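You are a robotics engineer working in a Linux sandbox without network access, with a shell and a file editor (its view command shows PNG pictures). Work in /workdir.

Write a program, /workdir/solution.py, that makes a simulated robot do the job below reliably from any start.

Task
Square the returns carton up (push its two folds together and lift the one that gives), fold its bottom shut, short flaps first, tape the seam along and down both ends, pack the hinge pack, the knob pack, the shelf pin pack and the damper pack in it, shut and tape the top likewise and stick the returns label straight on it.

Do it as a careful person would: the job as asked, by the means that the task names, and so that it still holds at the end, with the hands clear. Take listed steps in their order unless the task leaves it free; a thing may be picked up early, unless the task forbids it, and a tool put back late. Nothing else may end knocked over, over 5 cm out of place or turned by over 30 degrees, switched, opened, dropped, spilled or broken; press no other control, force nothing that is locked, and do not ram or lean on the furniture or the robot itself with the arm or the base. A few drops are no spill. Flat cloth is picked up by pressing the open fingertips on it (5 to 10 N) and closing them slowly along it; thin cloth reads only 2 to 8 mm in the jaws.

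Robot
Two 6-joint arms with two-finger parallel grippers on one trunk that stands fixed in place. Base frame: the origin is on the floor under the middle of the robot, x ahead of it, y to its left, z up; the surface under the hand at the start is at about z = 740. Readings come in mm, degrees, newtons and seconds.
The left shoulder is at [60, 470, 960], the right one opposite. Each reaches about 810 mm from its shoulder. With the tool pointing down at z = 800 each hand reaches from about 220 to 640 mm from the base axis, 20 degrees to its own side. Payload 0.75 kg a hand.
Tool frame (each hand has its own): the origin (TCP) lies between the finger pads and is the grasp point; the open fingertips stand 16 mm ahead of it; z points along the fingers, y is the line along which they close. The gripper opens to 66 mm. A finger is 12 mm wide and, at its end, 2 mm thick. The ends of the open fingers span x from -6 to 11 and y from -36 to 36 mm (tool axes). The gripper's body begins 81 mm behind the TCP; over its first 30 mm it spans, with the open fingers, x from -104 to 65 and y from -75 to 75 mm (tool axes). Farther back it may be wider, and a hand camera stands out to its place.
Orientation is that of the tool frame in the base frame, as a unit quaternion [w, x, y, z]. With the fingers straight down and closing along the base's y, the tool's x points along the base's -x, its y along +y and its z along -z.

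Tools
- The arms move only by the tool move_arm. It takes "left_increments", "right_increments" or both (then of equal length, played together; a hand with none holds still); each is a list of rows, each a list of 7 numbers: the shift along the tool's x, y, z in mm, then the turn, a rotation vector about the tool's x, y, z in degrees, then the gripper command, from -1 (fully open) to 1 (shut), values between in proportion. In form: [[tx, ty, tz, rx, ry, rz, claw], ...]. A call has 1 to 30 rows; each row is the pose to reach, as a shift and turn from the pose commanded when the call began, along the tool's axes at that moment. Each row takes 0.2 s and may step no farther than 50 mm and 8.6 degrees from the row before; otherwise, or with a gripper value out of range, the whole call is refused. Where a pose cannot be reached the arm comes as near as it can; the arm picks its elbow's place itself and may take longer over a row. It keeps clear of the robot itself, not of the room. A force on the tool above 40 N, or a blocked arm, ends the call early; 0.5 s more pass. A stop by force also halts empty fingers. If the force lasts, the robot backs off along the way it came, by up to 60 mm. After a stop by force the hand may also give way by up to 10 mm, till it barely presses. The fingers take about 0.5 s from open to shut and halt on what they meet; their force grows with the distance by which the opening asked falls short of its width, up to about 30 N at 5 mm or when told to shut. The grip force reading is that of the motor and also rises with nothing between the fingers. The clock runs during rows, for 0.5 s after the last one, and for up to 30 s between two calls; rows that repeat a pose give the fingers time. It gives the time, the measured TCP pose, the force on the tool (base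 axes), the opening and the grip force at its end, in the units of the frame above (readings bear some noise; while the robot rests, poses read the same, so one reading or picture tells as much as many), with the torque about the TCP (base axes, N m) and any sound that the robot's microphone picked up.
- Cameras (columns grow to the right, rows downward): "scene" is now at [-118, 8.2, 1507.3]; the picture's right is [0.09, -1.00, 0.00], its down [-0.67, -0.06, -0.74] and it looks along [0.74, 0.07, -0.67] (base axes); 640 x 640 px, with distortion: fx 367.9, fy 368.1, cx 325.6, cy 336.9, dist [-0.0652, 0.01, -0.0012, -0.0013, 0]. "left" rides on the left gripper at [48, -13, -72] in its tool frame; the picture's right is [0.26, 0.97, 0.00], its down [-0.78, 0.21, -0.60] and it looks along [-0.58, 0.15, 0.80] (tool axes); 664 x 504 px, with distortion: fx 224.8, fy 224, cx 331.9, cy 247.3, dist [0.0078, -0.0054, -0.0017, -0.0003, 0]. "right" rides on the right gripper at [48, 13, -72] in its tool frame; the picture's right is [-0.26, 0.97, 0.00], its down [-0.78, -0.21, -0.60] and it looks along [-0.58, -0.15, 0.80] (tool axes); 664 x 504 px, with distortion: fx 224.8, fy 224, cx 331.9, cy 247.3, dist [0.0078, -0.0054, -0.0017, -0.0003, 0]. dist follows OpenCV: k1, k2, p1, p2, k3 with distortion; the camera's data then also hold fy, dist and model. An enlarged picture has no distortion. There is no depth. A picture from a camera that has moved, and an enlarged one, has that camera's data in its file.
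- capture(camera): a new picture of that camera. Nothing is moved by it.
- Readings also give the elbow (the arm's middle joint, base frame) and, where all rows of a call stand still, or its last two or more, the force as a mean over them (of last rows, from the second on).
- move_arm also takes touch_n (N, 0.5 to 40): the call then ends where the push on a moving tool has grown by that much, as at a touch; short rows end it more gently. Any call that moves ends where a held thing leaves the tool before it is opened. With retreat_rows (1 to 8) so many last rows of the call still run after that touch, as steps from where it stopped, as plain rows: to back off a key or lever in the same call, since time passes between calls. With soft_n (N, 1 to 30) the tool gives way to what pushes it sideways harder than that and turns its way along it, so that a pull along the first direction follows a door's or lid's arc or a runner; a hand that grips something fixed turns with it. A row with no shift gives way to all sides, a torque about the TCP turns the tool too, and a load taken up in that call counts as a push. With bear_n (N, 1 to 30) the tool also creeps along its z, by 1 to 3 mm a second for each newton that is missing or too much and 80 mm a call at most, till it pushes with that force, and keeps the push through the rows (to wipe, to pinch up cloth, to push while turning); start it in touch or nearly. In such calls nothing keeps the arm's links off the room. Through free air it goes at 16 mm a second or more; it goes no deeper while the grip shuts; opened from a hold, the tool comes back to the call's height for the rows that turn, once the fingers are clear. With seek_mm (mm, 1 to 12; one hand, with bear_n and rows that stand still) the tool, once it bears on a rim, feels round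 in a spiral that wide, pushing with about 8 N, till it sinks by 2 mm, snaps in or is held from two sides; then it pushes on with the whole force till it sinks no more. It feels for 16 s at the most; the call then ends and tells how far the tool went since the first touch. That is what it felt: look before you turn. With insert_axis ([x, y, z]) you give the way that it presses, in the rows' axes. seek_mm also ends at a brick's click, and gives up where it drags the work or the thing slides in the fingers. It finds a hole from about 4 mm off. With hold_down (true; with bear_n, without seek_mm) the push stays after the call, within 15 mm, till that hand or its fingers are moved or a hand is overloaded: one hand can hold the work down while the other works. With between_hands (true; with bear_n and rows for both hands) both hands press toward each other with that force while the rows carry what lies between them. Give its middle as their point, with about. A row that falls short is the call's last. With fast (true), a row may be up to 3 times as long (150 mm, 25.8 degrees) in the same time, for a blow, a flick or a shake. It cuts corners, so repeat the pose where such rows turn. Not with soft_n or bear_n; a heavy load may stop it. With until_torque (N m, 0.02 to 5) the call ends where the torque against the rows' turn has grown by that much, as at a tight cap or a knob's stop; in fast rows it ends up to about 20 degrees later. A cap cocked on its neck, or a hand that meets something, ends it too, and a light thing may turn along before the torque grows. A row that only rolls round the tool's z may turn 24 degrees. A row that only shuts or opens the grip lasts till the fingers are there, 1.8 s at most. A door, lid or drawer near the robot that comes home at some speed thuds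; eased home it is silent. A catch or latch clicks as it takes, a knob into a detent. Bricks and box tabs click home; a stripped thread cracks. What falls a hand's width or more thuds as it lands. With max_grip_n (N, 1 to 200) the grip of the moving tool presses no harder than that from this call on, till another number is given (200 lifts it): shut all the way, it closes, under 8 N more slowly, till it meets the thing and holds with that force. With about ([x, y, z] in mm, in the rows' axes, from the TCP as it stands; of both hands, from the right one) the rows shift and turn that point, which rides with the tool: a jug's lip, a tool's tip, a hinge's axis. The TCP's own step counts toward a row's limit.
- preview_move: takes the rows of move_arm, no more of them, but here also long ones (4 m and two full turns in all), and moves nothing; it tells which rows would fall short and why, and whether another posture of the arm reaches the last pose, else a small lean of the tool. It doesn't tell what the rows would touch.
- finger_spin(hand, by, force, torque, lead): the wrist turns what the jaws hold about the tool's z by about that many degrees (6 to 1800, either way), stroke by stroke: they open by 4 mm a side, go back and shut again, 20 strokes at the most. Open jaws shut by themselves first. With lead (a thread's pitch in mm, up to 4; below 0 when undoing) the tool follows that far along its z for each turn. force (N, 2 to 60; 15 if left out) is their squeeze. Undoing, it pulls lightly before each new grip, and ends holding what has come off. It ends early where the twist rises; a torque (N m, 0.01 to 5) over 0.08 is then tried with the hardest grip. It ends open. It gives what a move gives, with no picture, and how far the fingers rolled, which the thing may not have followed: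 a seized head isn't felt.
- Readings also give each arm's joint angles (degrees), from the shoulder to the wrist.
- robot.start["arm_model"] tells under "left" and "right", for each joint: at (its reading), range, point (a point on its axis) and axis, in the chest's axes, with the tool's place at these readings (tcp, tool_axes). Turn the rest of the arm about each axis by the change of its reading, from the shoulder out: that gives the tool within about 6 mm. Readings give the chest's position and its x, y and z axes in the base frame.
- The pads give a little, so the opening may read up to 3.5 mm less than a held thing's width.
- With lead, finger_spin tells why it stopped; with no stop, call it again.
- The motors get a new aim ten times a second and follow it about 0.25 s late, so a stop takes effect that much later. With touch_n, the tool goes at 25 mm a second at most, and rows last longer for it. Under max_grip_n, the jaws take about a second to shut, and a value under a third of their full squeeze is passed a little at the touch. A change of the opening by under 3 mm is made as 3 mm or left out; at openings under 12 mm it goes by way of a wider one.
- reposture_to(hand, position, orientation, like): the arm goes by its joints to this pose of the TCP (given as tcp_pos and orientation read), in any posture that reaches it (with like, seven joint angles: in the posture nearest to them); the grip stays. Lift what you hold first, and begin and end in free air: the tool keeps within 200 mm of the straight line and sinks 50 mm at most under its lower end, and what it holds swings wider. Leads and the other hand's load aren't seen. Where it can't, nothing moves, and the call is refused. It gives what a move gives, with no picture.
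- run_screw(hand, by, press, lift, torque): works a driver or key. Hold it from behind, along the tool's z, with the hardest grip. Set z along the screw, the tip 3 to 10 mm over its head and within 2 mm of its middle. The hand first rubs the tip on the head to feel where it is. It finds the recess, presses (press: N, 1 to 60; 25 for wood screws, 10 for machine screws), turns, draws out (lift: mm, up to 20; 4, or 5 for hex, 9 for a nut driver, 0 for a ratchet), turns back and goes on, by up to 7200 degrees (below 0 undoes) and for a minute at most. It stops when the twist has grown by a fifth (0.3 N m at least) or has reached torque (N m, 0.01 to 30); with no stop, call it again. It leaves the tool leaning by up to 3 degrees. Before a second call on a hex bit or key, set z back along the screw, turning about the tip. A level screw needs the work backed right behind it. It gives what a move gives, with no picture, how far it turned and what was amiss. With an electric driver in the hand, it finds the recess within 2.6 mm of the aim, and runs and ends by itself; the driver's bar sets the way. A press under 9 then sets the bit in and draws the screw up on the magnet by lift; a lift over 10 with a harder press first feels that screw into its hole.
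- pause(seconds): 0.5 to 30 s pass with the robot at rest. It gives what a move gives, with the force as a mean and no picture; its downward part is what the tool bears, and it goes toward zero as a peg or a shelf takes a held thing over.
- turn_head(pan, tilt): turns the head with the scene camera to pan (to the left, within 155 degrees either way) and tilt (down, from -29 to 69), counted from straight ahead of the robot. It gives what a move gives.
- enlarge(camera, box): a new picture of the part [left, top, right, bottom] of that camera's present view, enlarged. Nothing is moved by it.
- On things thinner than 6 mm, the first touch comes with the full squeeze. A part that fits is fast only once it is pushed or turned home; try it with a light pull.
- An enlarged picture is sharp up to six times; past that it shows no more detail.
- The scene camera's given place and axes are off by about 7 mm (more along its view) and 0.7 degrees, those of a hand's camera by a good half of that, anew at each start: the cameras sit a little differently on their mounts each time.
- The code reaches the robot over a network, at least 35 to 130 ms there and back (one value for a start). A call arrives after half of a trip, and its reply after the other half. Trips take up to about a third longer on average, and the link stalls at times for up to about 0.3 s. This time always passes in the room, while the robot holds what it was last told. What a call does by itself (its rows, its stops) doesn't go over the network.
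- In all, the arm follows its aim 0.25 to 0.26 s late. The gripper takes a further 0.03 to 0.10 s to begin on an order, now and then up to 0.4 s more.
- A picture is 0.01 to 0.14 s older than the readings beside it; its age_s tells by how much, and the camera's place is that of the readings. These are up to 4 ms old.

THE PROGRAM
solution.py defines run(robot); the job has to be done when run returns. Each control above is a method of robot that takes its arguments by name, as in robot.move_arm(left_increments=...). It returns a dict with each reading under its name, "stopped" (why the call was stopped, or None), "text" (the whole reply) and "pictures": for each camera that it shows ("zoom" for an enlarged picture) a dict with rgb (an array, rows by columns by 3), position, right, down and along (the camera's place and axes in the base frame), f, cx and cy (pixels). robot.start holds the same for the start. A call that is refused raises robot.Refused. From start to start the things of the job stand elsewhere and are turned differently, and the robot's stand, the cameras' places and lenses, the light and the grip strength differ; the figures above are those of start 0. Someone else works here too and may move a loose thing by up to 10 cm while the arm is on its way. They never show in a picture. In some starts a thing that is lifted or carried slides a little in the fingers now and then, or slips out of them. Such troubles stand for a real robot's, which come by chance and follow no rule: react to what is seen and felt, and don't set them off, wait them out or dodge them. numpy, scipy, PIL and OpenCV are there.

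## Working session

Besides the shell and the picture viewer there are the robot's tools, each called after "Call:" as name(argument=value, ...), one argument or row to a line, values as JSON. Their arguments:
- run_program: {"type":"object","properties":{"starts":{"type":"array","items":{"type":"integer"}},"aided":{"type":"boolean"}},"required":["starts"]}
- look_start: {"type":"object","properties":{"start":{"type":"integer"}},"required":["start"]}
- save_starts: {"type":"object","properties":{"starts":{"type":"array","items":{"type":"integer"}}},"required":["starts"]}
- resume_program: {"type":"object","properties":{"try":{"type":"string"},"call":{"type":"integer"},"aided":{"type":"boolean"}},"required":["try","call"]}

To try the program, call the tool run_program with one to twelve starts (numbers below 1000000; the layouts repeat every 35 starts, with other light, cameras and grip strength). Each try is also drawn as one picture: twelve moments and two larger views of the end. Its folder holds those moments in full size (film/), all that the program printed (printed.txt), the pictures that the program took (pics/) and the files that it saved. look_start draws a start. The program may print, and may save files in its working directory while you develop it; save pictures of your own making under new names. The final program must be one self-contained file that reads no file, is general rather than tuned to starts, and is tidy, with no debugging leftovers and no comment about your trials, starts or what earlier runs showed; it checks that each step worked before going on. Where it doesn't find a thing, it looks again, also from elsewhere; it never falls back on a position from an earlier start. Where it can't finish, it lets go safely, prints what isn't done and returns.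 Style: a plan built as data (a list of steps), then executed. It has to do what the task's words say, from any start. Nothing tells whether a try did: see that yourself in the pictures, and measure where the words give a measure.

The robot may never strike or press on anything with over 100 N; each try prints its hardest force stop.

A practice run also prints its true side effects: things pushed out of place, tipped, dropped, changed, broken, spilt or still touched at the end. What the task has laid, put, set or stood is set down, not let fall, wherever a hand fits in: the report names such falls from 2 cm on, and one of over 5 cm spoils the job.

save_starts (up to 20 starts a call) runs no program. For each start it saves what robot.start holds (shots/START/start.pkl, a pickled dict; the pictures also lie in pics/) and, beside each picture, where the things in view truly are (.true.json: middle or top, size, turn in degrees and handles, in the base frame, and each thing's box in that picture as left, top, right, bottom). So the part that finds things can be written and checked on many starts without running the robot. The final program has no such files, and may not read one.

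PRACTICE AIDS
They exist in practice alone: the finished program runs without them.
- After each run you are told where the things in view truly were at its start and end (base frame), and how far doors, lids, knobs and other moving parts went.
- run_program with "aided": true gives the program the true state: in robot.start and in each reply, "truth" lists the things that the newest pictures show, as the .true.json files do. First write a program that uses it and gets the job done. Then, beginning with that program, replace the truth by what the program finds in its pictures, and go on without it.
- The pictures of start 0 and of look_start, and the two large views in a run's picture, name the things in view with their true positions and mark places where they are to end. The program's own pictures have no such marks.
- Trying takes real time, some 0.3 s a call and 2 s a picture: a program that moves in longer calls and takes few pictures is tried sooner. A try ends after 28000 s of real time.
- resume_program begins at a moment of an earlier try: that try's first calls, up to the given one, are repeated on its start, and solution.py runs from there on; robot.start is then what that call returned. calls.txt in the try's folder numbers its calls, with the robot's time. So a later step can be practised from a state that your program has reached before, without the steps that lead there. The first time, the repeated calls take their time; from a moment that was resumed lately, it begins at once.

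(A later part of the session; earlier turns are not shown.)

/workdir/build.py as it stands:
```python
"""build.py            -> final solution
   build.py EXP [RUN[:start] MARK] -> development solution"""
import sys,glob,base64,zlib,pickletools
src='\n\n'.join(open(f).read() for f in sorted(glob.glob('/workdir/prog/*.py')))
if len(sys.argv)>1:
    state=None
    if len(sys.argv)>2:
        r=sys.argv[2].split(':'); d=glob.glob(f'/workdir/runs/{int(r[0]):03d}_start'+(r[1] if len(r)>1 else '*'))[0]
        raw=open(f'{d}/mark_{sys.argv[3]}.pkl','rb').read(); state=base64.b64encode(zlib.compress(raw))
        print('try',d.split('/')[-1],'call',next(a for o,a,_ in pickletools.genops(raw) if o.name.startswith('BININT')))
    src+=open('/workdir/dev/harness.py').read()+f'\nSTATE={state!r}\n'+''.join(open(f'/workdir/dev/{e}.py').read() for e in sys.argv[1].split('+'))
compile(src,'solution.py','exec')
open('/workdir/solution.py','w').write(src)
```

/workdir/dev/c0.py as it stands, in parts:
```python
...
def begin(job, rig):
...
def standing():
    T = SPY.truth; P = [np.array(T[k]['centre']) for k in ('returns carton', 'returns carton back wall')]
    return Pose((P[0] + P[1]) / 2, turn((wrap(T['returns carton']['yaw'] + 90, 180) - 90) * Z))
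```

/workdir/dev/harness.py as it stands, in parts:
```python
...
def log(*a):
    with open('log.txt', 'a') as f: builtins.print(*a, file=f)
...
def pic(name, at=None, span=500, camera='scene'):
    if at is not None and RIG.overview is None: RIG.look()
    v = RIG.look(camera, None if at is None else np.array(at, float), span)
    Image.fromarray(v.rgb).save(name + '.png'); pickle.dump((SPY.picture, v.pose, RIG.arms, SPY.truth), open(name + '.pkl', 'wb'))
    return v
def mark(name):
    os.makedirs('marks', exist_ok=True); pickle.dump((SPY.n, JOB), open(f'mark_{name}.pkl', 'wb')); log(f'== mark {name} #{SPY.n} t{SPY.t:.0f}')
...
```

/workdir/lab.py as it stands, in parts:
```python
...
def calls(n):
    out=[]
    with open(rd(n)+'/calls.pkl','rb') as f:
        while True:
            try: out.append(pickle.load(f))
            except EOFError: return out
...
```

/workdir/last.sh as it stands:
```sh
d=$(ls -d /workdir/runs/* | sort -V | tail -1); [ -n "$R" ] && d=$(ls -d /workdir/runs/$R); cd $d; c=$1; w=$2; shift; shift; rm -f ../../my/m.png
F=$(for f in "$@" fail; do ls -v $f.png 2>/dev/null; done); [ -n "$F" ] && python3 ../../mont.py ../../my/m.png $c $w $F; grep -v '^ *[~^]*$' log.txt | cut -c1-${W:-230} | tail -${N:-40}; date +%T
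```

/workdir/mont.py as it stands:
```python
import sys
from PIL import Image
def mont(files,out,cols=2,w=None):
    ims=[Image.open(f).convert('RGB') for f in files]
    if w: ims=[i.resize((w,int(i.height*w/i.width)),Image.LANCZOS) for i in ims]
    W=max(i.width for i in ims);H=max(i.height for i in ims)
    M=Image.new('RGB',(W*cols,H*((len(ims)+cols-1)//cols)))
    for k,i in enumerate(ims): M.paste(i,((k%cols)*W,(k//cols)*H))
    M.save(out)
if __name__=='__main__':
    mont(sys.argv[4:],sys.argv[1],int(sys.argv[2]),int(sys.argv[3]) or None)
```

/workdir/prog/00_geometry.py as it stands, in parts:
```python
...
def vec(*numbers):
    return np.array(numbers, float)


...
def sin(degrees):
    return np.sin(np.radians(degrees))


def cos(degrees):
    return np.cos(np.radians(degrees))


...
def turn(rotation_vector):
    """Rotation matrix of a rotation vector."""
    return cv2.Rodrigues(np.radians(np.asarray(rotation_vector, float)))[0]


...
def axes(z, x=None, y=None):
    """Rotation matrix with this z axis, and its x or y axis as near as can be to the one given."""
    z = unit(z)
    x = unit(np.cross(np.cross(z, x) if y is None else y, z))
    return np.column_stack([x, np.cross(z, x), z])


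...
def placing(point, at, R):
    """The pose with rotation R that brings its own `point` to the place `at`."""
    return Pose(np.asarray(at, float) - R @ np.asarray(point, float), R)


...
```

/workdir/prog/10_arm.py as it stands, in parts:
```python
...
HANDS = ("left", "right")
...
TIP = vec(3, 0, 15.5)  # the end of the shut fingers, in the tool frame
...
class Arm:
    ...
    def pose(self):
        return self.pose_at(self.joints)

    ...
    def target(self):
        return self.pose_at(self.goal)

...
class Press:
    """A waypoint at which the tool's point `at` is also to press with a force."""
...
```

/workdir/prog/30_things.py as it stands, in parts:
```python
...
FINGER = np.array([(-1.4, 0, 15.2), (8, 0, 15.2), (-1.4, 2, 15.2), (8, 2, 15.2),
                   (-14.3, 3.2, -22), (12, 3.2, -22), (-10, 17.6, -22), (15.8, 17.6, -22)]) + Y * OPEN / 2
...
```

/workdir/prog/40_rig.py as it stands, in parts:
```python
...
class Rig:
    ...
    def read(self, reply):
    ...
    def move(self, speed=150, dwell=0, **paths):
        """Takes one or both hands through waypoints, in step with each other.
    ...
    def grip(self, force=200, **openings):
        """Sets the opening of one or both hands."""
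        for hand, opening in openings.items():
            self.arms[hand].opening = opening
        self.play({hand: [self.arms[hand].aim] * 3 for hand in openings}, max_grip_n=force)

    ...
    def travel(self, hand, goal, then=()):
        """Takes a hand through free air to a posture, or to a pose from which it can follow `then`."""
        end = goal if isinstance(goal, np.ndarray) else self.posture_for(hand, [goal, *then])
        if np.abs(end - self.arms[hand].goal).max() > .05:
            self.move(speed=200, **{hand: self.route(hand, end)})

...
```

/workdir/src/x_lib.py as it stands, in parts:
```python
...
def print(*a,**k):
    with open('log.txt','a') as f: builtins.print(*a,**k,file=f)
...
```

Call:
resume_program(
  try="022_start0",
  call=44,
  aided=true,
)

```text
start 0: the program ran to its end; ended at 113 s after 12 calls; force stops 0; side effects: returns carton right is still touched; picture: runs/025_start0/film.png
truly, at the start (base frame, mm): returns carton middle [450.0, -65.0, 742.0], turned -90.0 degrees; hinge pack middle [348.0, 120.0, 759.0], turned -171.0 degrees; returns carton inside top [405.0, -65.0, 828.0], turned -90.0 degrees; knob pack middle [331.0, 227.0, 758.0], turned 142.0 degrees; shelf pin pack middle [495.0, 147.0, 755.0], turned -100.0 degrees; damper pack middle [528.0, 309.0, 756.0], turned 36.0 degrees; returns label middle [595.0, 180.0, 815.0], turned -90.0 degrees; returns carton front bottom flap middle [356.0, -65.0, 742.0], turned to 0.0 degrees (shut 90.0, open 0.0); returns carton left bottom flap middle [360.0, -30.0, 749.0], turned to 0.0 degrees (shut 90.0, open 0.0); returns carton back bottom flap middle [356.0, -235.0, 752.0], turned to 0.0 degrees (shut 90.0, open 0.0); label feeder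 middle [621.0, 180.0, 777.0], turned -90.0 degrees; returns carton left wall middle [450.0, -30.0, 749.0], turned to 2.0 degrees (shut 90.0, open 0.0); returns carton back wall middle [450.0, -235.0, 752.0], turned to 178.0 degrees (shut 90.0, open 0.0); returns carton left top flap middle [540.0, -30.0, 749.0], turned to 0.0 degrees (shut 90.0, open 0.0); returns carton front top flap middle [544.0, -65.0, 742.0], turned to 0.0 degrees (shut 90.0, open 0.0); returns carton back top flap middle [544.0, -235.0, 752.0], turned to 0.0 degrees (shut 90.0, open 0.0)
truly, at the end (base frame, mm): returns carton middle [317.0, -68.0, 876.0], turned -66.0 degrees; hinge pack middle [348.0, 120.0, 759.0], turned -171.0 degrees; returns carton inside top [396.0, -32.0, 921.0], turned -66.0 degrees; knob pack middle [331.0, 227.0, 758.0], turned 142.0 degrees; shelf pin pack middle [495.0, 147.0, 755.0], turned -100.0 degrees; damper pack middle [528.0, 309.0, 756.0], turned 36.0 degrees; returns label middle [595.0, 180.0, 815.0], turned -90.0 degrees; returns carton left wall middle [355.0, 46.0, 876.0], turned to 66.6 degrees (shut 90.0, open 0.0); returns carton right wall middle [453.0, -177.0, 876.0], turned to 66.6 degrees (shut 90.0, open 0.0); returns carton left bottom flap middle [355.0, 46.0, 966.0], turned to -0.0 degrees (shut 90.0, open 0.0); returns carton right bottom flap middle [453.0, -177.0, 966.0], turned to -0.0 degrees (shut 90.0, open 0.0); returns carton right top flap middle [453.0, -177.0, 787.0], turned to -0.0 degrees (shut 90.0, open 0.0); returns carton left top flap middle [355.0, 46.0, 787.0], turned to -0.0 degrees (shut 90.0, open 0.0); returns carton back wall middle [491.0, -63.0, 876.0], turned to 113.4 degrees (shut 90.0, open 0.0); returns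 carton back bottom flap middle [490.0, -63.0, 970.0], turned to 0.2 degrees (shut 90.0, open 0.0); returns carton front bottom flap middle [318.0, -67.0, 970.0], turned to 0.4 degrees (shut 90.0, open 0.0)
truly, parts that move: returns carton front bottom flap turns from 90 (shut) to 0 (open) degrees: 0 at the start, 0 to 0.4 on the way, 0.4 at the end; returns carton left bottom flap turns from 90 (shut) to 0 (open) degrees: 0 at the start, 0 to 0 on the way, -0 at the end; returns carton back bottom flap turns from 90 (shut) to 0 (open) degrees: 0 at the start, 0 to 0.3 on the way, 0.2 at the end; returns carton left wall turns from 90 (shut) to 0 (open) degrees: 2 at the start, 2 to 102.2 on the way, 66.6 at the end; returns carton back wall turns from 90 (shut) to 0 (open) degrees: 178 at the start, 77.8 to 178 on the way, 113.4 at the end; returns carton left top flap turns from 90 (shut) to 0 (open) degrees: 0 at the start, 0 to 0 on the way, -0 at the end; returns carton front top flap turns from 90 (shut) to 0 (open) degrees: 0 at the start, 0 to 0 on the way, 0 at the end; returns carton back top flap turns from 90 (shut) to 0 (open) degrees: 0 at the start, 0 to 0.1 on the way, 0.1 at the end
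```

```bash
cd /workdir && ./last.sh 4 350 'b[0-3]' 'c[0-3]'
```

```text
[123.9  24.3   8.2] [[ 0.  0. -1.]
 [ 0.  1.  0.]
 [ 1. -0.  0.]]
9 0 20 corner 88.6 yaw -89.0 slip [-24.7  -3.1  -9. ] [-23.9   1.9  -6.5] -0.0 888.0
4 0 20 corner 88.2 yaw -89.0 slip [-25.   -2.5  -8.7] [-23.7   1.8  -7.3] -0.0 889.0
4 -15 20 corner 95.0 yaw -96.0 slip [-24.9  -2.7  -8.3] [-24.    2.2  -7.1] -0.0 887.0
4 -30 20 corner 102.2 yaw -103.0 slip [-25.2  -2.5  -8.6] [-24.4   2.1  -7.3] -0.0 887.0
4 0 20 corner 90.5 yaw -91.0 slip [-25.   -2.3  -8.7] [-23.8   1.7  -7.8] -0.0 886.0
4 10 20 corner 85.3 yaw -86.0 slip [-25.3  -2.5  -9.3] [-23.7   2.1  -8. ] -0.0 886.0
4 20 20 corner 78.9 yaw -80.0 slip [-24.1  -1.8 -13.9] [-22.6   2.6 -12.3] -0.0 876.0
4 30 20 corner 73.5 yaw -75.0 slip [-24.5  -1.4 -13.7] [-23.    2.6 -12.2] -0.0 876.0
4 40 20 corner 70.5 yaw -70.0 slip [-24.4  -3.1 -14.2] [-22.7   2.2 -12.4] -0.0 876.0
4 50 20 corner 66.8 yaw -66.0 slip [-13.7  -4.4 -23.5] [-15.4   1.9 -20.7] -0.0 876.0
4 60 20 corner 66.6 yaw -66.0 slip [ -2.8  -4.2 -23.3] [-22.6   1.3 -21.4] -0.0 876.0
02:00:43
```

```bash
cd /workdir && cat > dev/f3.py <<'EOF'
def experiment(job, rig):
    pic('s'); C = standing(); e = C.R[:, 0]
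    R = {-1: rig.left.target, 1: rig.right.target}
    def hand(s, y, z, gap=0): return R[s] + C.R @ vec(s * gap, y - 26, z - 10)
    def go(F, y, z, gap=0):
        rig.move(speed=40, dwell=2, left=Press(hand(-1, -y, z, gap), F * e), right=Press(hand(1, y, z, gap), -F * e))
        T = SPY.truth; log(F, y, z, 'corner', 180 - T['returns carton back wall']['now'], 'yaw', T['returns carton']['yaw'], 'slip', *[T[f'returns carton {h} wall']['centre'] - rig.arms[h].pose @ TIP for h in HANDS], T['returns carton right bottom flap']['now'], T['returns carton']['centre'][2], rig.readings['right_ft_force'])
    go(0, 0, 10, 15); go(0, 0, 85, 15); 
    for F, y, z in ((1, 0, 85), (2, 0, 85), (3, 0, 85), (4, 0, 85), (5, 0, 85), (6, 0, 85), (6, 0, 95), (6, -10, 95), (6, -20, 95), (6, -30, 95), (6, 0, 95), (6, 10, 95), (6, 20, 95), (6, 30, 95), (6, 40, 95)): go(F, y, z)
EOF
python3 build.py c0+f3 22 held && python3 dry.py
```

```text
try 022_start0 call 44
```

Call:
resume_program(
  try="022_start0",
  call=44,
  aided=true,
)

```text
start 0: the program ran to its end; ended at 125 s after 18 calls; force stops 0; side effects: returns carton left bottom is still touched; returns carton right bottom is still touched; picture: runs/026_start0/film.png
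truly, at the start (base frame, mm): returns carton middle [450.0, -65.0, 742.0], turned -90.0 degrees; hinge pack middle [348.0, 120.0, 759.0], turned -171.0 degrees; returns carton inside top [405.0, -65.0, 828.0], turned -90.0 degrees; knob pack middle [331.0, 227.0, 758.0], turned 142.0 degrees; shelf pin pack middle [495.0, 147.0, 755.0], turned -100.0 degrees; damper pack middle [528.0, 309.0, 756.0], turned 36.0 degrees; returns label middle [595.0, 180.0, 815.0], turned -90.0 degrees; returns carton front bottom flap middle [356.0, -65.0, 742.0], turned to 0.0 degrees (shut 90.0, open 0.0); returns carton left bottom flap middle [360.0, -30.0, 749.0], turned to 0.0 degrees (shut 90.0, open 0.0); returns carton back bottom flap middle [356.0, -235.0, 752.0], turned to 0.0 degrees (shut 90.0, open 0.0); label feeder middle [621.0, 180.0, 777.0], turned -90.0 degrees; returns carton left wall middle [450.0, -30.0, 749.0], turned to 2.0 degrees (shut 90.0, open 0.0); returns carton back wall middle [450.0, -235.0, 752.0], turned to 178.0 degrees (shut 90.0, open 0.0); returns carton left top flap middle [540.0, -30.0, 749.0], turned to 0.0 degrees (shut 90.0, open 0.0); returns carton front top flap middle [544.0, -65.0, 742.0], turned to 0.0 degrees (shut 90.0, open 0.0); returns carton back top flap middle [544.0, -235.0, 752.0], turned to 0.0 degrees (shut 90.0, open 0.0)
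truly, at the end (base frame, mm): returns carton middle [292.0, -64.0, 876.0], turned -66.0 degrees; hinge pack middle [348.0, 120.0, 759.0], turned -171.0 degrees; returns carton inside top [368.0, -30.0, 927.0], turned -66.0 degrees; knob pack middle [331.0, 227.0, 758.0], turned 142.0 degrees; shelf pin pack middle [495.0, 147.0, 755.0], turned -100.0 degrees; damper pack middle [528.0, 309.0, 756.0], turned 36.0 degrees; returns label middle [595.0, 180.0, 815.0], turned -90.0 degrees; returns carton right bottom flap middle [422.0, -175.0, 971.0], turned to 2.1 degrees (shut 90.0, open 0.0); returns carton left bottom flap middle [323.0, 44.0, 971.0], turned to 2.2 degrees (shut 90.0, open 0.0); returns carton right wall middle [428.0, -174.0, 882.0], turned to 65.9 degrees (shut 90.0, open 0.0); returns carton left wall middle [329.0, 48.0, 882.0], turned to 65.9 degrees (shut 90.0, open 0.0); returns carton back bottom flap middle [459.0, -65.0, 981.0], turned to 0.2 degrees (shut 90.0, open 0.0); returns carton front bottom flap middle [286.0, -66.0, 970.0], turned to 0.2 degrees (shut 90.0, open 0.0); returns carton back wall middle [465.0, -62.0, 887.0], turned to 114.1 degrees (shut 90.0, open 0.0); returns carton left top flap middle [335.0, 51.0, 792.0], turned to -0.0 degrees (shut 90.0, open 0.0); returns carton right top flap middle [433.0, -172.0, 792.0], turned to -0.0 degrees (shut 90.0, open 0.0)
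truly, parts that move: returns carton front bottom flap turns from 90 (shut) to 0 (open) degrees: 0 at the start, 0 to 0.4 on the way, 0.2 at the end; returns carton left bottom flap turns from 90 (shut) to 0 (open) degrees: 0 at the start, 0 to 7 on the way, 2.2 at the end; returns carton back bottom flap turns from 90 (shut) to 0 (open) degrees: 0 at the start, 0 to 0.2 on the way, 0.2 at the end; returns carton left wall turns from 90 (shut) to 0 (open) degrees: 2 at the start, 2 to 97.3 on the way, 65.9 at the end; returns carton back wall turns from 90 (shut) to 0 (open) degrees: 178 at the start, 82.7 to 178 on the way, 114.1 at the end; returns carton left top flap turns from 90 (shut) to 0 (open) degrees: 0 at the start, 0 to 0 on the way, -0 at the end; returns carton front top flap turns from 90 (shut) to 0 (open) degrees: 0 at the start, 0 to 0 on the way, 0 at the end; returns carton back top flap turns from 90 (shut) to 0 (open) degrees: 0 at the start, 0 to 0.5 on the way, 0.5 at the end
```

```bash
cd /workdir && ./last.sh 4 350 'b[0-3]' 'c[0-3]'
```

```text
0 0 10 corner 80.6 yaw -86.0 slip [-24.5 -13.4 -11.2] [-10.   18.1 -13.5] -0.0 876.0 [4.4, 2.3, -4.8]
0 0 85 corner 80.6 yaw -86.0 slip [-25.7 -14.9 -85.7] [-11.5  19.  -86. ] -0.0 876.0 [3.8, -0.4, -5.1]
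1 0 85 corner 81.3 yaw -86.0 slip [-23.6  -2.  -85.4] [ -8.9   4.2 -86.8] 1.3 876.0 [-3.9, -3.2, 0.8]
2 0 85 corner 82.4 yaw -86.0 slip [-23.4  -1.8 -85.4] [ -8.8   2.1 -85.8] 2.5 876.0 [-2.3, -4.1, 0.6]
3 0 85 corner 85.0 yaw -86.0 slip [-23.4  -0.5 -85.2] [ -9.2  -0.2 -86.8] 3.0 876.0 [-0.5, -4.2, -0.3]
4 0 85 corner 84.8 yaw -85.0 slip [-23.9   0.6 -85.4] [ -9.   -0.3 -86.6] 4.1 876.0 [-2.6, -3.0, 0.5]
5 0 85 corner 84.6 yaw -85.0 slip [-23.5   1.1 -84.8] [ -8.8  -0.6 -85.7] 4.9 877.0 [-1.8, -4.7, 0.4]
6 0 85 corner 84.6 yaw -85.0 slip [-23.9   1.7 -84.8] [ -8.6  -1.5 -86.7] 6.1 877.0 [-2.1, -6.0, 0.5]
6 0 95 corner 83.4 yaw -85.0 slip [-23.2   2.7 -84.9] [ -7.4  -1.1 -86.7] 6.7 884.0 [-0.6, -5.6, -5.4]
6 -10 95 corner 88.1 yaw -90.0 slip [-22.    3.6 -85.2] [ -7.9  -0.7 -86.6] 7.2 885.0 [6.1, -3.1, -5.4]
6 -20 95 corner 92.7 yaw -94.0 slip [-23.    2.3 -85.6] [ -7.9  -1.4 -86.7] 7.2 885.0 [5.7, -3.3, -4.7]
6 -30 95 corner 97.3 yaw -99.0 slip [-22.1   2.7 -84.7] [ -7.4  -1.  -86.9] 7.2 885.0 [5.6, -2.9, -5.3]
6 0 95 corner 85.4 yaw -86.0 slip [-21.6   3.1 -86.6] [ -7.   -1.8 -87.6] 7.2 884.0 [-4.2, -6.1, 1.2]
6 10 95 corner 79.6 yaw -81.0 slip [-18.3   4.1 -88. ] [ -4.   -0.1 -89. ] 7.2 877.0 [-3.8, -4.7, 0.5]
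6 20 95 corner 73.7 yaw -76.0 slip [-18.3   4.7 -88.2] [ -2.9   1.4 -89. ] 6.9 877.0 [-3.3, -3.3, 1.8]
6 30 95 corner 69.1 yaw -71.0 slip [-18.2   3.1 -88.4] [ -3.1   3.3 -89.1] 4.5 876.0 [-4.8, -3.4, 1.0]
6 40 95 corner 65.9 yaw -66.0 slip [-19.    0.2 -90.1] [ -1.8   3.8 -91.3] 2.1 876.0 [-4.7, -1.6, 1.3]
02:02:55
```

```bash
cd /workdir && python3 -c "
exec(open('lab.py').read())
for n,name,k,r in calls(24)[3:9]:
    T={t['name']:t for t in r.get('truth',[])}
    print(n,r.get('t'),T['returns carton']['tilt'],*[T['returns carton'+k]['centre'] for k in ('',' back wall',' left wall',' right wall')],T['returns carton right bottom flap']['axis'],T['returns carton right bottom flap']['handles'])
"
cat > dev/f3.py <<'EOF'
def experiment(job, rig):
    pic('s'); C = standing(); e = C.R[:, 0]
    R = {-1: rig.left.target, 1: rig.right.target}
    def hand(s, y, z, gap=0): return R[s] + C.R @ vec(s * gap, y - 26, z - 10)
    def go(F, y, z, gap=0):
        rig.move(speed=40, dwell=1, left=Press(hand(-1, -y, z, gap), F * e), right=Press(hand(1, y, z, gap), -F * e))
        T = SPY.truth; log(F, round(z), 'corner', round(180 - T['returns carton back wall']['now']), 'yaw', T['returns carton']['yaw'], 'slip', *[(T[f'returns carton {h} wall']['centre'] - rig.arms[h].pose @ TIP)[0].round() for h in HANDS], *[T[f'returns carton {h} bottom flap']['now'] for h in HANDS], T['returns carton']['centre'][2], rig.readings['right_ft_force'], rig.right.pose.p - rig.right.target.p)
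    log(C.inverse @ (rig.right.pose @ TIP), C.p, C.R)
    go(0, 26, 10, 15); rig.move(left=hand(-1, 0, 115, 15), right=hand(1, 0, 115, 15)); mark('up')
    for a in (0, 4, 8, 12, 16, 20, 25, 30, 35, 40, 45): go(3, 0, 46.9 + 68 * cos(a) + 3.6 * sin(a), -68 * sin(a))
    pic('b0', C.p + 50 * Z, 450); mark('half')
    for a in (45, 40, 30, 20, 10): go(0, 0, 46.9 + 68 * cos(a) + 3.6 * sin(a), -68 * sin(a))
    pic('b1', C.p + 50 * Z, 450)
EOF
python3 build.py c0+f3 22 held && python3 dry.py
```

```text
56 124.7 90 [314.0, -58.0, 876.0] [487.0, -74.0, 876.0] [392.0, 56.0, 876.0] [410.0, -187.0, 876.0] [-1.0, 0.1, 0.0] [[383.0, -182.0, 1001.0]]
57 126.3 90 [314.0, -60.0, 876.0] [488.0, -72.0, 876.0] [392.0, 56.0, 876.0] [410.0, -187.0, 876.0] [-1.0, 0.07, 0.0] [[383.0, -179.0, 1001.0]]
58 127.9 90 [315.0, -66.0, 876.0] [489.0, -67.0, 876.0] [393.0, 55.0, 876.0] [411.0, -188.0, 876.0] [-1.0, 0.01, 0.0] [[384.0, -179.0, 1001.0]]
59 129.4 90 [316.0, -71.0, 878.0] [490.0, -62.0, 877.0] [394.0, 55.0, 878.0] [412.0, -188.0, 877.0] [-1.0, -0.05, 0.0] [[384.0, -178.0, 1001.0]]
60 131.0 90 [312.0, -72.0, 876.0] [485.0, -60.0, 876.0] [341.0, 41.0, 876.0] [456.0, -173.0, 876.0] [-1.0, -0.06, 0.0] [[428.0, -168.0, 1001.0]]
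61 132.6 90 [312.0, -74.0, 876.0] [483.0, -55.0, 876.0] [318.0, 27.0, 876.0] [477.0, -156.0, 876.0] [-0.99, -0.1, 0.0] [[449.0, -154.0, 1001.0]]
try 022_start0 call 44
```

Call:
resume_program(
  try="022_start0",
  call=44,
  aided=true,
)

```text
start 0: the program ran to its end; ended at 122 s after 21 calls; force stops 0; side effects: none; picture: runs/027_start0/film.png
truly, at the start (base frame, mm): returns carton middle [450.0, -65.0, 742.0], turned -90.0 degrees; hinge pack middle [348.0, 120.0, 759.0], turned -171.0 degrees; returns carton inside top [405.0, -65.0, 828.0], turned -90.0 degrees; knob pack middle [331.0, 227.0, 758.0], turned 142.0 degrees; shelf pin pack middle [495.0, 147.0, 755.0], turned -100.0 degrees; damper pack middle [528.0, 309.0, 756.0], turned 36.0 degrees; returns label middle [595.0, 180.0, 815.0], turned -90.0 degrees; returns carton front bottom flap middle [356.0, -65.0, 742.0], turned to 0.0 degrees (shut 90.0, open 0.0); returns carton left bottom flap middle [360.0, -30.0, 749.0], turned to 0.0 degrees (shut 90.0, open 0.0); returns carton back bottom flap middle [356.0, -235.0, 752.0], turned to 0.0 degrees (shut 90.0, open 0.0); label feeder middle [621.0, 180.0, 777.0], turned -90.0 degrees; returns carton left wall middle [450.0, -30.0, 749.0], turned to 2.0 degrees (shut 90.0, open 0.0); returns carton back wall middle [450.0, -235.0, 752.0], turned to 178.0 degrees (shut 90.0, open 0.0); returns carton left top flap middle [540.0, -30.0, 749.0], turned to 0.0 degrees (shut 90.0, open 0.0); returns carton front top flap middle [544.0, -65.0, 742.0], turned to 0.0 degrees (shut 90.0, open 0.0); returns carton back top flap middle [544.0, -235.0, 752.0], turned to 0.0 degrees (shut 90.0, open 0.0)
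truly, at the end (base frame, mm): returns carton middle [302.0, -68.0, 876.0], turned -82.0 degrees; hinge pack middle [348.0, 120.0, 759.0], turned -171.0 degrees; returns carton inside top [388.0, -56.0, 921.0], turned -82.0 degrees; knob pack middle [324.0, 233.0, 758.0], turned 142.0 degrees; shelf pin pack middle [495.0, 147.0, 755.0], turned -100.0 degrees; damper pack middle [528.0, 309.0, 756.0], turned 36.0 degrees; returns label middle [595.0, 180.0, 815.0], turned -90.0 degrees; returns carton right bottom flap middle [405.0, -174.0, 964.0], turned to 20.9 degrees (shut 90.0, open 0.0); returns carton left bottom flap middle [372.0, 38.0, 964.0], turned to 19.8 degrees (shut 90.0, open 0.0); returns carton right wall middle [405.0, -189.0, 876.0], turned to 81.6 degrees (shut 90.0, open 0.0); returns carton left wall middle [372.0, 52.0, 876.0], turned to 81.6 degrees (shut 90.0, open 0.0); returns carton back bottom flap middle [476.0, -69.0, 970.0], turned to -1.5 degrees (shut 90.0, open 0.0); returns carton front bottom flap middle [300.0, -68.0, 970.0], turned to -1.5 degrees (shut 90.0, open 0.0); returns carton back wall middle [475.0, -69.0, 876.0], turned to 98.4 degrees (shut 90.0, open 0.0); returns carton right top flap middle [405.0, -189.0, 787.0], turned to -0.0 degrees (shut 90.0, open 0.0); returns carton left top flap middle [372.0, 52.0, 787.0], turned to -0.0 degrees (shut 90.0, open 0.0)
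truly, parts that move: returns carton front bottom flap turns from 90 (shut) to 0 (open) degrees: 0 at the start, -4.5 to 0.4 on the way, -1.5 at the end; returns carton left bottom flap turns from 90 (shut) to 0 (open) degrees: 0 at the start, 0 to 41.3 on the way, 19.8 at the end; returns carton back bottom flap turns from 90 (shut) to 0 (open) degrees: 0 at the start, -4.9 to 0.2 on the way, -1.5 at the end; returns carton left wall turns from 90 (shut) to 0 (open) degrees: 2 at the start, 2 to 88.3 on the way, 81.6 at the end; returns carton back wall turns from 90 (shut) to 0 (open) degrees: 178 at the start, 91.7 to 178 on the way, 98.4 at the end; returns carton left top flap turns from 90 (shut) to 0 (open) degrees: 0 at the start, 0 to 0 on the way, -0 at the end; returns carton front top flap turns from 90 (shut) to 0 (open) degrees: 0 at the start, 0 to 0 on the way, 0 at the end; returns carton back top flap turns from 90 (shut) to 0 (open) degrees: 0 at the start, 0 to 1.7 on the way, 1.7 at the end
```

```bash
cd /workdir && ./last.sh 4 350 'b[0-3]' 'c[0-3]'
```

```text
[123.9  24.3   8.2] [399.  -68.5 878.5] [[ 0.  1.  0.]
 [-1.  0.  0.]
 [ 0.  0.  1.]]
0 10 corner 80 yaw -82.0 slip -6.0 -25.0 -0.0 0.0 876.0 [3.8, 1.1, -4.4] [-2.2  0.4 -2. ]
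== mark up #47 t99
3 115 corner 80 yaw -82.0 slip -28.0 4.0 3.4 2.9 876.0 [-4.5, -3.5, 2.4] [-3.8  3.2 -0.5]
3 115 corner 80 yaw -81.0 slip -28.0 3.0 5.4 6.1 877.0 [-5.3, -3.9, 1.7] [-1.4  1.7 -1.1]
3 115 corner 80 yaw -81.0 slip -29.0 3.0 9.0 8.0 877.0 [-4.3, -4.5, 1.2] [-0.  -0.7 -0.9]
3 114 corner 81 yaw -81.0 slip -29.0 3.0 11.5 10.5 877.0 [-3.8, -4.4, 2.0] [ 1.7 -3.3 -0.9]
3 113 corner 81 yaw -81.0 slip -28.0 4.0 13.6 13.8 877.0 [-4.8, -7.1, 2.3] [ 3.2 -4.7 -0.5]
3 112 corner 80 yaw -81.0 slip -28.0 3.0 17.9 17.3 877.0 [-3.8, -5.8, 2.7] [ 3.8 -5.4 -0.6]
3 110 corner 81 yaw -82.0 slip -28.0 3.0 22.4 22.5 876.0 [-4.1, -6.9, 4.1] [ 3.9 -5.3 -0.1]
3 108 corner 81 yaw -82.0 slip -28.0 3.0 27.1 28.0 876.0 [-3.2, -7.3, 2.9] [ 4.1 -5.3 -0.3]
3 105 corner 81 yaw -82.0 slip -28.0 4.0 32.0 31.1 876.0 [-3.9, -7.8, 2.8] [ 4.6 -7.3  1.1]
3 101 corner 82 yaw -82.0 slip -28.0 4.0 35.3 37.2 876.0 [-4.7, -9.0, 2.7] [ 4.8 -6.6  0.9]
3 98 corner 82 yaw -82.0 slip -27.0 3.0 40.1 41.9 876.0 [-4.8, -8.7, 4.3] [ 5.2 -6.7  1.6]
== mark half #59 t114
0 98 corner 82 yaw -83.0 slip -27.0 4.0 41.3 43.2 876.0 [-5.5, -5.7, 4.6] [ 5.4 -5.8  0.7]
0 101 corner 82 yaw -83.0 slip -28.0 4.0 36.9 39.8 876.0 [5.7, 0.0, -3.3] [ 3.8 -3.4  0.6]
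0 108 corner 82 yaw -83.0 slip -27.0 4.0 28.0 30.4 876.0 [5.9, 1.3, -3.0] [ 2.1 -2.1  0.9]
0 112 corner 82 yaw -82.0 slip -27.0 6.0 19.8 21.5 876.0 [5.2, 2.1, -3.7] [ 0.8 -0.1  0.9]
0 114 corner 82 yaw -82.0 slip -28.0 6.0 19.8 20.9 876.0 [5.0, 1.3, -3.8] [0.2 0.1 0.6]
02:04:50
```

```bash
cd /workdir && cat > dev/f3.py <<'EOF'
def experiment(job, rig):
    pic('s'); C = standing(); e = C.R[:, 0]; rig.grip(left=66, right=66)
    def hand(s, y, z, lean, gap=0): return C @ placing(TIP, (s * (123.6 + gap + 4.5 * abs(cos(lean))), y, z), axes(-s * X * sin(lean) - Z * cos(lean), x=s * X * cos(lean) - Z * sin(lean)))
    def go(F, y, z, lean, gap=0, say=True):
        rig.move(speed=40 if F else 100, dwell=1, left=Press(hand(-1, -y, z, lean, gap), F * e), right=Press(hand(1, y, z, lean, gap), -F * e))
        T = SPY.truth
        if F: log(lean, F, y, z, 'corner', round(180 - T['returns carton back wall']['now']), 'yaw', T['returns carton']['yaw'], 'slip', *[(T[f'returns carton {h} wall']['centre'] - rig.arms[h].pose @ TIP).round() for h in HANDS], T['returns carton']['centre'][2])
    for lean in (90, 75, 60, 45, 30):
        go(0, 0, 20, lean, 20)
        for F, y, z in ((4, 0, 20), (4, 0, 32), (4, -25, 32), (4, 0, 32), (4, 0, 20)): go(F, y, z, lean)
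EOF
python3 build.py c0+f3 23 ready && python3 dry.py
```

```text
try 023_start0 call 52
```

Call:
resume_program(
  try="023_start0",
  call=52,
  aided=true,
)

```text
start 0: the program ran to its end; ended at 174 s after 32 calls; force stops 0; side effects: returns carton right is still touched; picture: runs/028_start0/film.png
truly, at the start (base frame, mm): returns carton middle [450.0, -65.0, 742.0], turned -90.0 degrees; hinge pack middle [348.0, 120.0, 759.0], turned -171.0 degrees; returns carton inside top [405.0, -65.0, 828.0], turned -90.0 degrees; knob pack middle [331.0, 227.0, 758.0], turned 142.0 degrees; shelf pin pack middle [495.0, 147.0, 755.0], turned -100.0 degrees; damper pack middle [528.0, 309.0, 756.0], turned 36.0 degrees; returns label middle [595.0, 180.0, 815.0], turned -90.0 degrees; returns carton front bottom flap middle [356.0, -65.0, 742.0], turned to 0.0 degrees (shut 90.0, open 0.0); returns carton left bottom flap middle [360.0, -30.0, 749.0], turned to 0.0 degrees (shut 90.0, open 0.0); returns carton back bottom flap middle [356.0, -235.0, 752.0], turned to 0.0 degrees (shut 90.0, open 0.0); label feeder middle [621.0, 180.0, 777.0], turned -90.0 degrees; returns carton left wall middle [450.0, -30.0, 749.0], turned to 2.0 degrees (shut 90.0, open 0.0); returns carton back wall middle [450.0, -235.0, 752.0], turned to 178.0 degrees (shut 90.0, open 0.0); returns carton left top flap middle [540.0, -30.0, 749.0], turned to 0.0 degrees (shut 90.0, open 0.0); returns carton front top flap middle [544.0, -65.0, 742.0], turned to 0.0 degrees (shut 90.0, open 0.0); returns carton back top flap middle [544.0, -235.0, 752.0], turned to 0.0 degrees (shut 90.0, open 0.0)
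truly, at the end (base frame, mm): returns carton middle [326.0, -68.0, 876.0], turned -63.0 degrees; hinge pack middle [348.0, 120.0, 759.0], turned -171.0 degrees; returns carton inside top [404.0, -28.0, 921.0], turned -63.0 degrees; knob pack middle [331.0, 227.0, 758.0], turned 142.0 degrees; shelf pin pack middle [495.0, 147.0, 755.0], turned -100.0 degrees; damper pack middle [528.0, 309.0, 756.0], turned 36.0 degrees; returns label middle [595.0, 180.0, 815.0], turned -90.0 degrees; returns carton left wall middle [358.0, 46.0, 876.0], turned to 65.6 degrees (shut 90.0, open 0.0); returns carton left bottom flap middle [358.0, 46.0, 966.0], turned to -0.0 degrees (shut 90.0, open 0.0); returns carton right wall middle [468.0, -172.0, 876.0], turned to 65.6 degrees (shut 90.0, open 0.0); returns carton right bottom flap middle [468.0, -172.0, 966.0], turned to -0.0 degrees (shut 90.0, open 0.0); returns carton left top flap middle [358.0, 46.0, 787.0], turned to -0.0 degrees (shut 90.0, open 0.0); returns carton right top flap middle [468.0, -172.0, 787.0], turned to -0.0 degrees (shut 90.0, open 0.0); returns carton front bottom flap middle [327.0, -68.0, 970.0], turned to 0.4 degrees (shut 90.0, open 0.0); returns carton back wall middle [499.0, -58.0, 876.0], turned to 114.4 degrees (shut 90.0, open 0.0); returns carton back bottom flap middle [499.0, -58.0, 970.0], turned to 0.2 degrees (shut 90.0, open 0.0)
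truly, parts that move: returns carton front bottom flap turns from 90 (shut) to 0 (open) degrees: 0 at the start, 0 to 0.4 on the way, 0.4 at the end; returns carton left bottom flap turns from 90 (shut) to 0 (open) degrees: 0 at the start, 0 to 0 on the way, -0 at the end; returns carton back bottom flap turns from 90 (shut) to 0 (open) degrees: 0 at the start, 0 to 0.2 on the way, 0.2 at the end; returns carton left wall turns from 90 (shut) to 0 (open) degrees: 2 at the start, 2 to 101.7 on the way, 65.6 at the end; returns carton back wall turns from 90 (shut) to 0 (open) degrees: 178 at the start, 78.3 to 178 on the way, 114.4 at the end; returns carton left top flap turns from 90 (shut) to 0 (open) degrees: 0 at the start, 0 to 0 on the way, -0 at the end; returns carton front top flap turns from 90 (shut) to 0 (open) degrees: 0 at the start, 0 to 0.5 on the way, 0.5 at the end; returns carton back top flap turns from 90 (shut) to 0 (open) degrees: 0 at the start, 0 to 0 on the way, 0 at the end
```

```bash
cd /workdir && ./last.sh 4 350 'b[0-3]' 'c[0-3]'
```

```text
90 4 0 20 corner 90 yaw -86.0 slip [  7.  -2. -19.] [  1.   2. -19.] 876.0
90 4 0 32 corner 90 yaw -86.0 slip [  7.  -2. -19.] [  1.   1. -18.] 888.0
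90 4 -25 32 corner 102 yaw -98.0 slip [  6.  -3. -19.] [  1.   2. -19.] 887.0
90 4 0 32 corner 92 yaw -88.0 slip [  7.  -2. -19.] [  1.   2. -18.] 888.0
90 4 0 20 corner 92 yaw -88.0 slip [  6.  -2. -19.] [  1.   1. -19.] 877.0
75 4 0 20 corner 86 yaw -83.0 slip [  2.  -4. -20.] [ 10.   3. -21.] 876.0
75 4 0 32 corner 86 yaw -83.0 slip [  2.  -4. -19.] [ 10.   3. -20.] 886.0
75 4 -25 32 corner 97 yaw -94.0 slip [  2.  -3. -19.] [ 11.   4. -20.] 887.0
75 4 0 32 corner 87 yaw -83.0 slip [  2.  -4. -19.] [ 10.   3. -20.] 885.0
75 4 0 20 corner 86 yaw -83.0 slip [  1.  -3. -19.] [ 10.   3. -21.] 876.0
60 4 0 20 corner 69 yaw -66.0 slip [-19.  -6. -20.] [ 60.   8. -21.] 876.0
60 4 0 32 corner 68 yaw -65.0 slip [-22.  -6. -35.] [ 64.  10. -33.] 876.0
60 4 -25 32 corner 68 yaw -65.0 slip [-45.  -7. -33.] [ 86.  11. -34.] 876.0
60 4 0 32 corner 67 yaw -64.0 slip [-22.  -7. -33.] [ 65.   8. -31.] 876.0
60 4 0 20 corner 67 yaw -64.0 slip [-23.  -6. -20.] [ 65.   9. -21.] 876.0
45 4 0 20 corner 67 yaw -64.0 slip [-23.  -9. -21.] [ 65.  10. -20.] 876.0
45 4 0 32 corner 66 yaw -64.0 slip [-23.  -7. -31.] [ 64.  11. -33.] 876.0
45 4 -25 32 corner 66 yaw -64.0 slip [-48.  -8. -33.] [ 89.  12. -34.] 876.0
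45 4 0 32 corner 66 yaw -64.0 slip [-24.  -7. -33.] [ 65.  11. -33.] 876.0
45 4 0 20 corner 66 yaw -64.0 slip [-22.  -7. -21.] [ 64.  10. -22.] 876.0
30 4 0 20 corner 66 yaw -64.0 slip [-24.  -8. -22.] [ 65.  11. -20.] 876.0
30 4 0 32 corner 66 yaw -63.0 slip [-24.  -8. -32.] [ 67.  11. -33.] 876.0
30 4 -25 32 corner 66 yaw -63.0 slip [-49.  -9. -32.] [ 90.  14. -35.] 876.0
30 4 0 32 corner 66 yaw -63.0 slip [-25.  -9. -33.] [ 66.  10. -33.] 876.0
30 4 0 20 corner 66 yaw -63.0 slip [-24.  -9. -21.] [ 65.  11. -22.] 876.0
02:09:59
```

```bash
cd /workdir && cat > dev/f4.py <<'EOF'
def experiment(job, rig):
    begin(job, rig); rig.grip(right=40)
    base = axes(-Z, x=vec(-1, -1, 0)); s = 1
    for pitch, roll in ((0, 0), (10, 0), (20, 0), (30, 0), (38, 0), (-10, 0), (-20, 0), (-30, 0), (-38, 0), (0, 10), (0, 20), (0, 30), (0, 45), (25, 25), (-25, 25)):
        R = base @ turn(pitch * Y) @ turn(roll * X)
        corners = np.vstack([(FINGER[:4] - Y * 13) * (1, k, 1) for k in (1, -1)]); low = corners[np.argmin((corners @ R.T)[:, 2])] * (1, bool(roll), 1)
        c = np.array(SPY.truth['returns carton']['centre']); P = placing(low, (c[0], c[1] - 85, 752), R)
        rig.move(right=P + 12 * Z); rig.move(speed=40, right=Press(P, -8 * Z, low)); p0 = rig.right.pose @ low
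        rig.move(speed=40, dwell=1, right=Press(P + s * 30 * X, -8 * Z, low))
        log('>', pitch, roll, 'low', low, 'hand', rig.right.pose @ low - p0, 'carton', np.array(SPY.truth['returns carton']['centre']) - c, rig.readings['right_ft_force']); s = -s
        rig.move(right=rig.right.pose + 25 * Z)
EOF
python3 build.py c0+f4 && python3 dry.py | grep -v '^>'
```

```text
    way = _leg(arm, state, waypoint); c, r = arm.balls(way[:, :6])
  File "/workdir/solution.py", line 650, in leg
    way = arm.track(state[:6], [waypoint.pose if isinstance(waypoint, Press) else waypoint])
  File "/workdir/solution.py", line 250, in track
    way.append(self.posture(start.toward(pose, (k + 1) / count), way[-1]))
               ~~~~~~~~~~~~^^^^^^^^^^^^^^^^^^^^^^^^^^^^^^^^^^^^^^^^^^^^^^
  File "/workdir/solution.py", line 240, in posture
    raise Unreachable(f"the {self.name} hand cannot reach {pose.p.round()}")
sol.Unreachable: the right hand cannot reach [ 483. -147.  767.]

    T baw=178 | retcar [450 -65 742] y-90 t0
```

Call:
run_program(
  starts=[0],
  aided=true,
)

```text
start 0: the program ran to its end; ended at 26 s after 17 calls; force stops 0; side effects: returns carton back is still touched; picture: runs/029_start0/film.png
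truly, at the start (base frame, mm): returns carton middle [450.0, -65.0, 742.0], turned -90.0 degrees; hinge pack middle [348.0, 120.0, 759.0], turned -171.0 degrees; returns carton inside top [405.0, -65.0, 828.0], turned -90.0 degrees; knob pack middle [331.0, 227.0, 758.0], turned 142.0 degrees; shelf pin pack middle [495.0, 147.0, 755.0], turned -100.0 degrees; damper pack middle [528.0, 309.0, 756.0], turned 36.0 degrees; returns label middle [595.0, 180.0, 815.0], turned -90.0 degrees; returns carton front bottom flap middle [356.0, -65.0, 742.0], turned to 0.0 degrees (shut 90.0, open 0.0); returns carton left bottom flap middle [360.0, -30.0, 749.0], turned to 0.0 degrees (shut 90.0, open 0.0); returns carton back bottom flap middle [356.0, -235.0, 752.0], turned to 0.0 degrees (shut 90.0, open 0.0); label feeder middle [621.0, 180.0, 777.0], turned -90.0 degrees; returns carton left wall middle [450.0, -30.0, 749.0], turned to 2.0 degrees (shut 90.0, open 0.0); returns carton back wall middle [450.0, -235.0, 752.0], turned to 178.0 degrees (shut 90.0, open 0.0); returns carton left top flap middle [540.0, -30.0, 749.0], turned to 0.0 degrees (shut 90.0, open 0.0); returns carton front top flap middle [544.0, -65.0, 742.0], turned to 0.0 degrees (shut 90.0, open 0.0); returns carton back top flap middle [544.0, -235.0, 752.0], turned to 0.0 degrees (shut 90.0, open 0.0)
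truly, at the end (base frame, mm): returns carton middle [447.0, -58.0, 742.0], turned -88.0 degrees; hinge pack middle [348.0, 120.0, 759.0], turned -171.0 degrees; returns carton inside top [403.0, -60.0, 828.0], turned -88.0 degrees; knob pack middle [331.0, 227.0, 758.0], turned 142.0 degrees; shelf pin pack middle [495.0, 147.0, 755.0], turned -100.0 degrees; damper pack middle [528.0, 309.0, 756.0], turned 36.0 degrees; returns label middle [595.0, 180.0, 815.0], turned -90.0 degrees; returns carton back wall middle [454.0, -228.0, 752.0], turned to 178.0 degrees (shut 90.0, open 0.0); returns carton left wall middle [446.0, -23.0, 749.0], turned to 2.0 degrees (shut 90.0, open 0.0); returns carton back top flap middle [547.0, -224.0, 752.0], turned to 0.0 degrees (shut 90.0, open 0.0); returns carton back bottom flap middle [360.0, -232.0, 752.0], turned to 0.0 degrees (shut 90.0, open 0.0); returns carton front top flap middle [541.0, -55.0, 742.0], turned to 0.0 degrees (shut 90.0, open 0.0); returns carton front bottom flap middle [353.0, -62.0, 742.0], turned to 0.0 degrees (shut 90.0, open 0.0); returns carton left top flap middle [536.0, -20.0, 749.0], turned to 0.0 degrees (shut 90.0, open 0.0); returns carton left bottom flap middle [356.0, -27.0, 749.0], turned to 0.0 degrees (shut 90.0, open 0.0); label feeder middle [621.0, 180.0, 777.0], turned -90.0 degrees
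truly, parts that move: returns carton front bottom flap turns from 90 (shut) to 0 (open) degrees: 0 at the start, 0 to 0 on the way, 0 at the end; returns carton left bottom flap turns from 90 (shut) to 0 (open) degrees: 0 at the start, 0 to 0 on the way, 0 at the end; returns carton back bottom flap turns from 90 (shut) to 0 (open) degrees: 0 at the start, 0 to 0 on the way, 0 at the end; returns carton left wall turns from 90 (shut) to 0 (open) degrees: 2 at the start, 2 to 2 on the way, 2 at the end; returns carton back wall turns from 90 (shut) to 0 (open) degrees: 178 at the start, 178 to 178 on the way, 178 at the end; returns carton left top flap turns from 90 (shut) to 0 (open) degrees: 0 at the start, 0 to 0 on the way, 0 at the end; returns carton front top flap turns from 90 (shut) to 0 (open) degrees: 0 at the start, 0 to 0 on the way, 0 at the end; returns carton back top flap turns from 90 (shut) to 0 (open) degrees: 0 at the start, 0 to 0 on the way, 0 at the end
```

```bash
cd /workdir && ./last.sh 4 350 'b[0-3]' 'c[0-3]'
```

```text
#2 t2 relaxed: l [465 301 993] e[-0.8  0.4  0. ] q[-0.   0.  -0.   0.1  0.3 -0. ] F[-4  2 -3] w66.0 ; r [ 337 -113 1016] e[0. 0. 0.] q[0. 0. 0. 0. 0. 0.] F[1 2 1] w66.0
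#3 t5 rest: l [ 371  474 1124] e[0.8 1.  1.6] q[-0.3  0.3 -0.6  0.2  0.5 -0.1] F[5 0 2] w66.0 ; r [ 369 -470 1120] e[1.1 0.5 1.7] q[ 0.1  0.3 -0.6 -0.   0.4  0.2] F[ 5 -1  2] w66.0
> 0 0 low [-1.4  0.  15.2] hand [22.1  8.2  0.1] carton [22.  9.  0.] [-10.3, -5.6, 18.0]
> 10 0 low [-1.4  0.  15.2] hand [-23.1  -3.7   0.3] carton [-24.  -2.   0.] [10.0, 5.9, 4.3]
Traceback (most recent call last):
  File "solution.py", line 865, in run
    try: experiment(JOB, RIG)
  File "solution.py", line 901, in experiment
    rig.move(speed=40, dwell=1, right=Press(P + s * 30 * X, -8 * Z, low))
  File "solution.py", line 852, in _checked_move
    out = _move(s, *a, **k); (c, r), (d, e) = s.left.balls(s.left.goal), s.right.balls(s.right.goal)
  File "solution.py", line 629, in move
    legs = {hand: self.leg(self.arms[hand], states[hand][-1], path[min(k, len(path) - 1)])
  File "solution.py", line 844, in _checked_leg
    way = _leg(arm, state, waypoint); c, r = arm.balls(way[:, :6])
  File "solution.py", line 650, in leg
    way = arm.track(state[:6], [waypoint.pose if isinstance(waypoint, Press) else waypoint])
  File "solution.py", line 250, in track
    way.append(self.posture(start.toward(pose, (k + 1) / count), way[-1]))
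  File "solution.py", line 240, in posture
    raise Unreachable(f"the {self.name} hand cannot reach {pose.p.round()}")
sol.Unreachable: the right hand cannot reach [ 480. -141.  767.]
    T baw=178 lw=2 | retcar [447 -58 742] y-88 t0
02:12:06
```

```bash
cd /workdir && cat > dev/f4.py <<'EOF'
def experiment(job, rig):
    begin(job, rig); rig.grip(right=40)
    s = 1
    for yaw, pitch, roll in ((90, 20, 0), (110, 30, 0), (110, 38, 0), (0, -10, 0), (0, -20, 0), (0, -30, 0), (0, -38, 0), (0, 0, 10), (50, 0, 20), (50, 0, 30), (70, 0, 45)):
        for sign in (1, -1):
            R = turn(yaw * Z) @ axes(-Z, x=vec(-1, -1, 0)) @ turn(pitch * Y) @ turn(sign * roll * X)
            if R[0, 2] + R[1, 2] > -.01: break
        corners = np.vstack([(FINGER[:4] - Y * 13) * (1, k, 1) for k in (1, -1)]); low = corners[np.argmin((corners @ R.T)[:, 2])] * (1, bool(roll), 1)
        c = np.array(SPY.truth['returns carton']['centre']); P = placing(low, (c[0], c[1] - 85, 752), R)
        rig.travel('right', P + 25 * Z); rig.move(speed=40, right=Press(P, -6 * Z, low)); p0 = rig.right.pose @ low
        rig.move(speed=40, dwell=1, right=Press(P - s * 30 * X, -6 * Z, low))
        log('>', pitch, roll, 'low', low, 'hand', rig.right.pose @ low - p0, 'carton', np.array(SPY.truth['returns carton']['centre']) - c, rig.readings['right_ft_force']); s = -s
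        rig.move(right=rig.right.pose + 35 * Z)
EOF
python3 build.py c0+f4 && python3 dry.py | grep -v '^>'
```

```text
    !! #31 right wrist singular [ 36.  29. 109. -30.   4.  27.]
    !! #34 right wrist singular [ 40.  24. 121. -38.  -6.  38.]
    !! #47 right wrist singular [  44.   23.  108.   47.    3. -114.]
```

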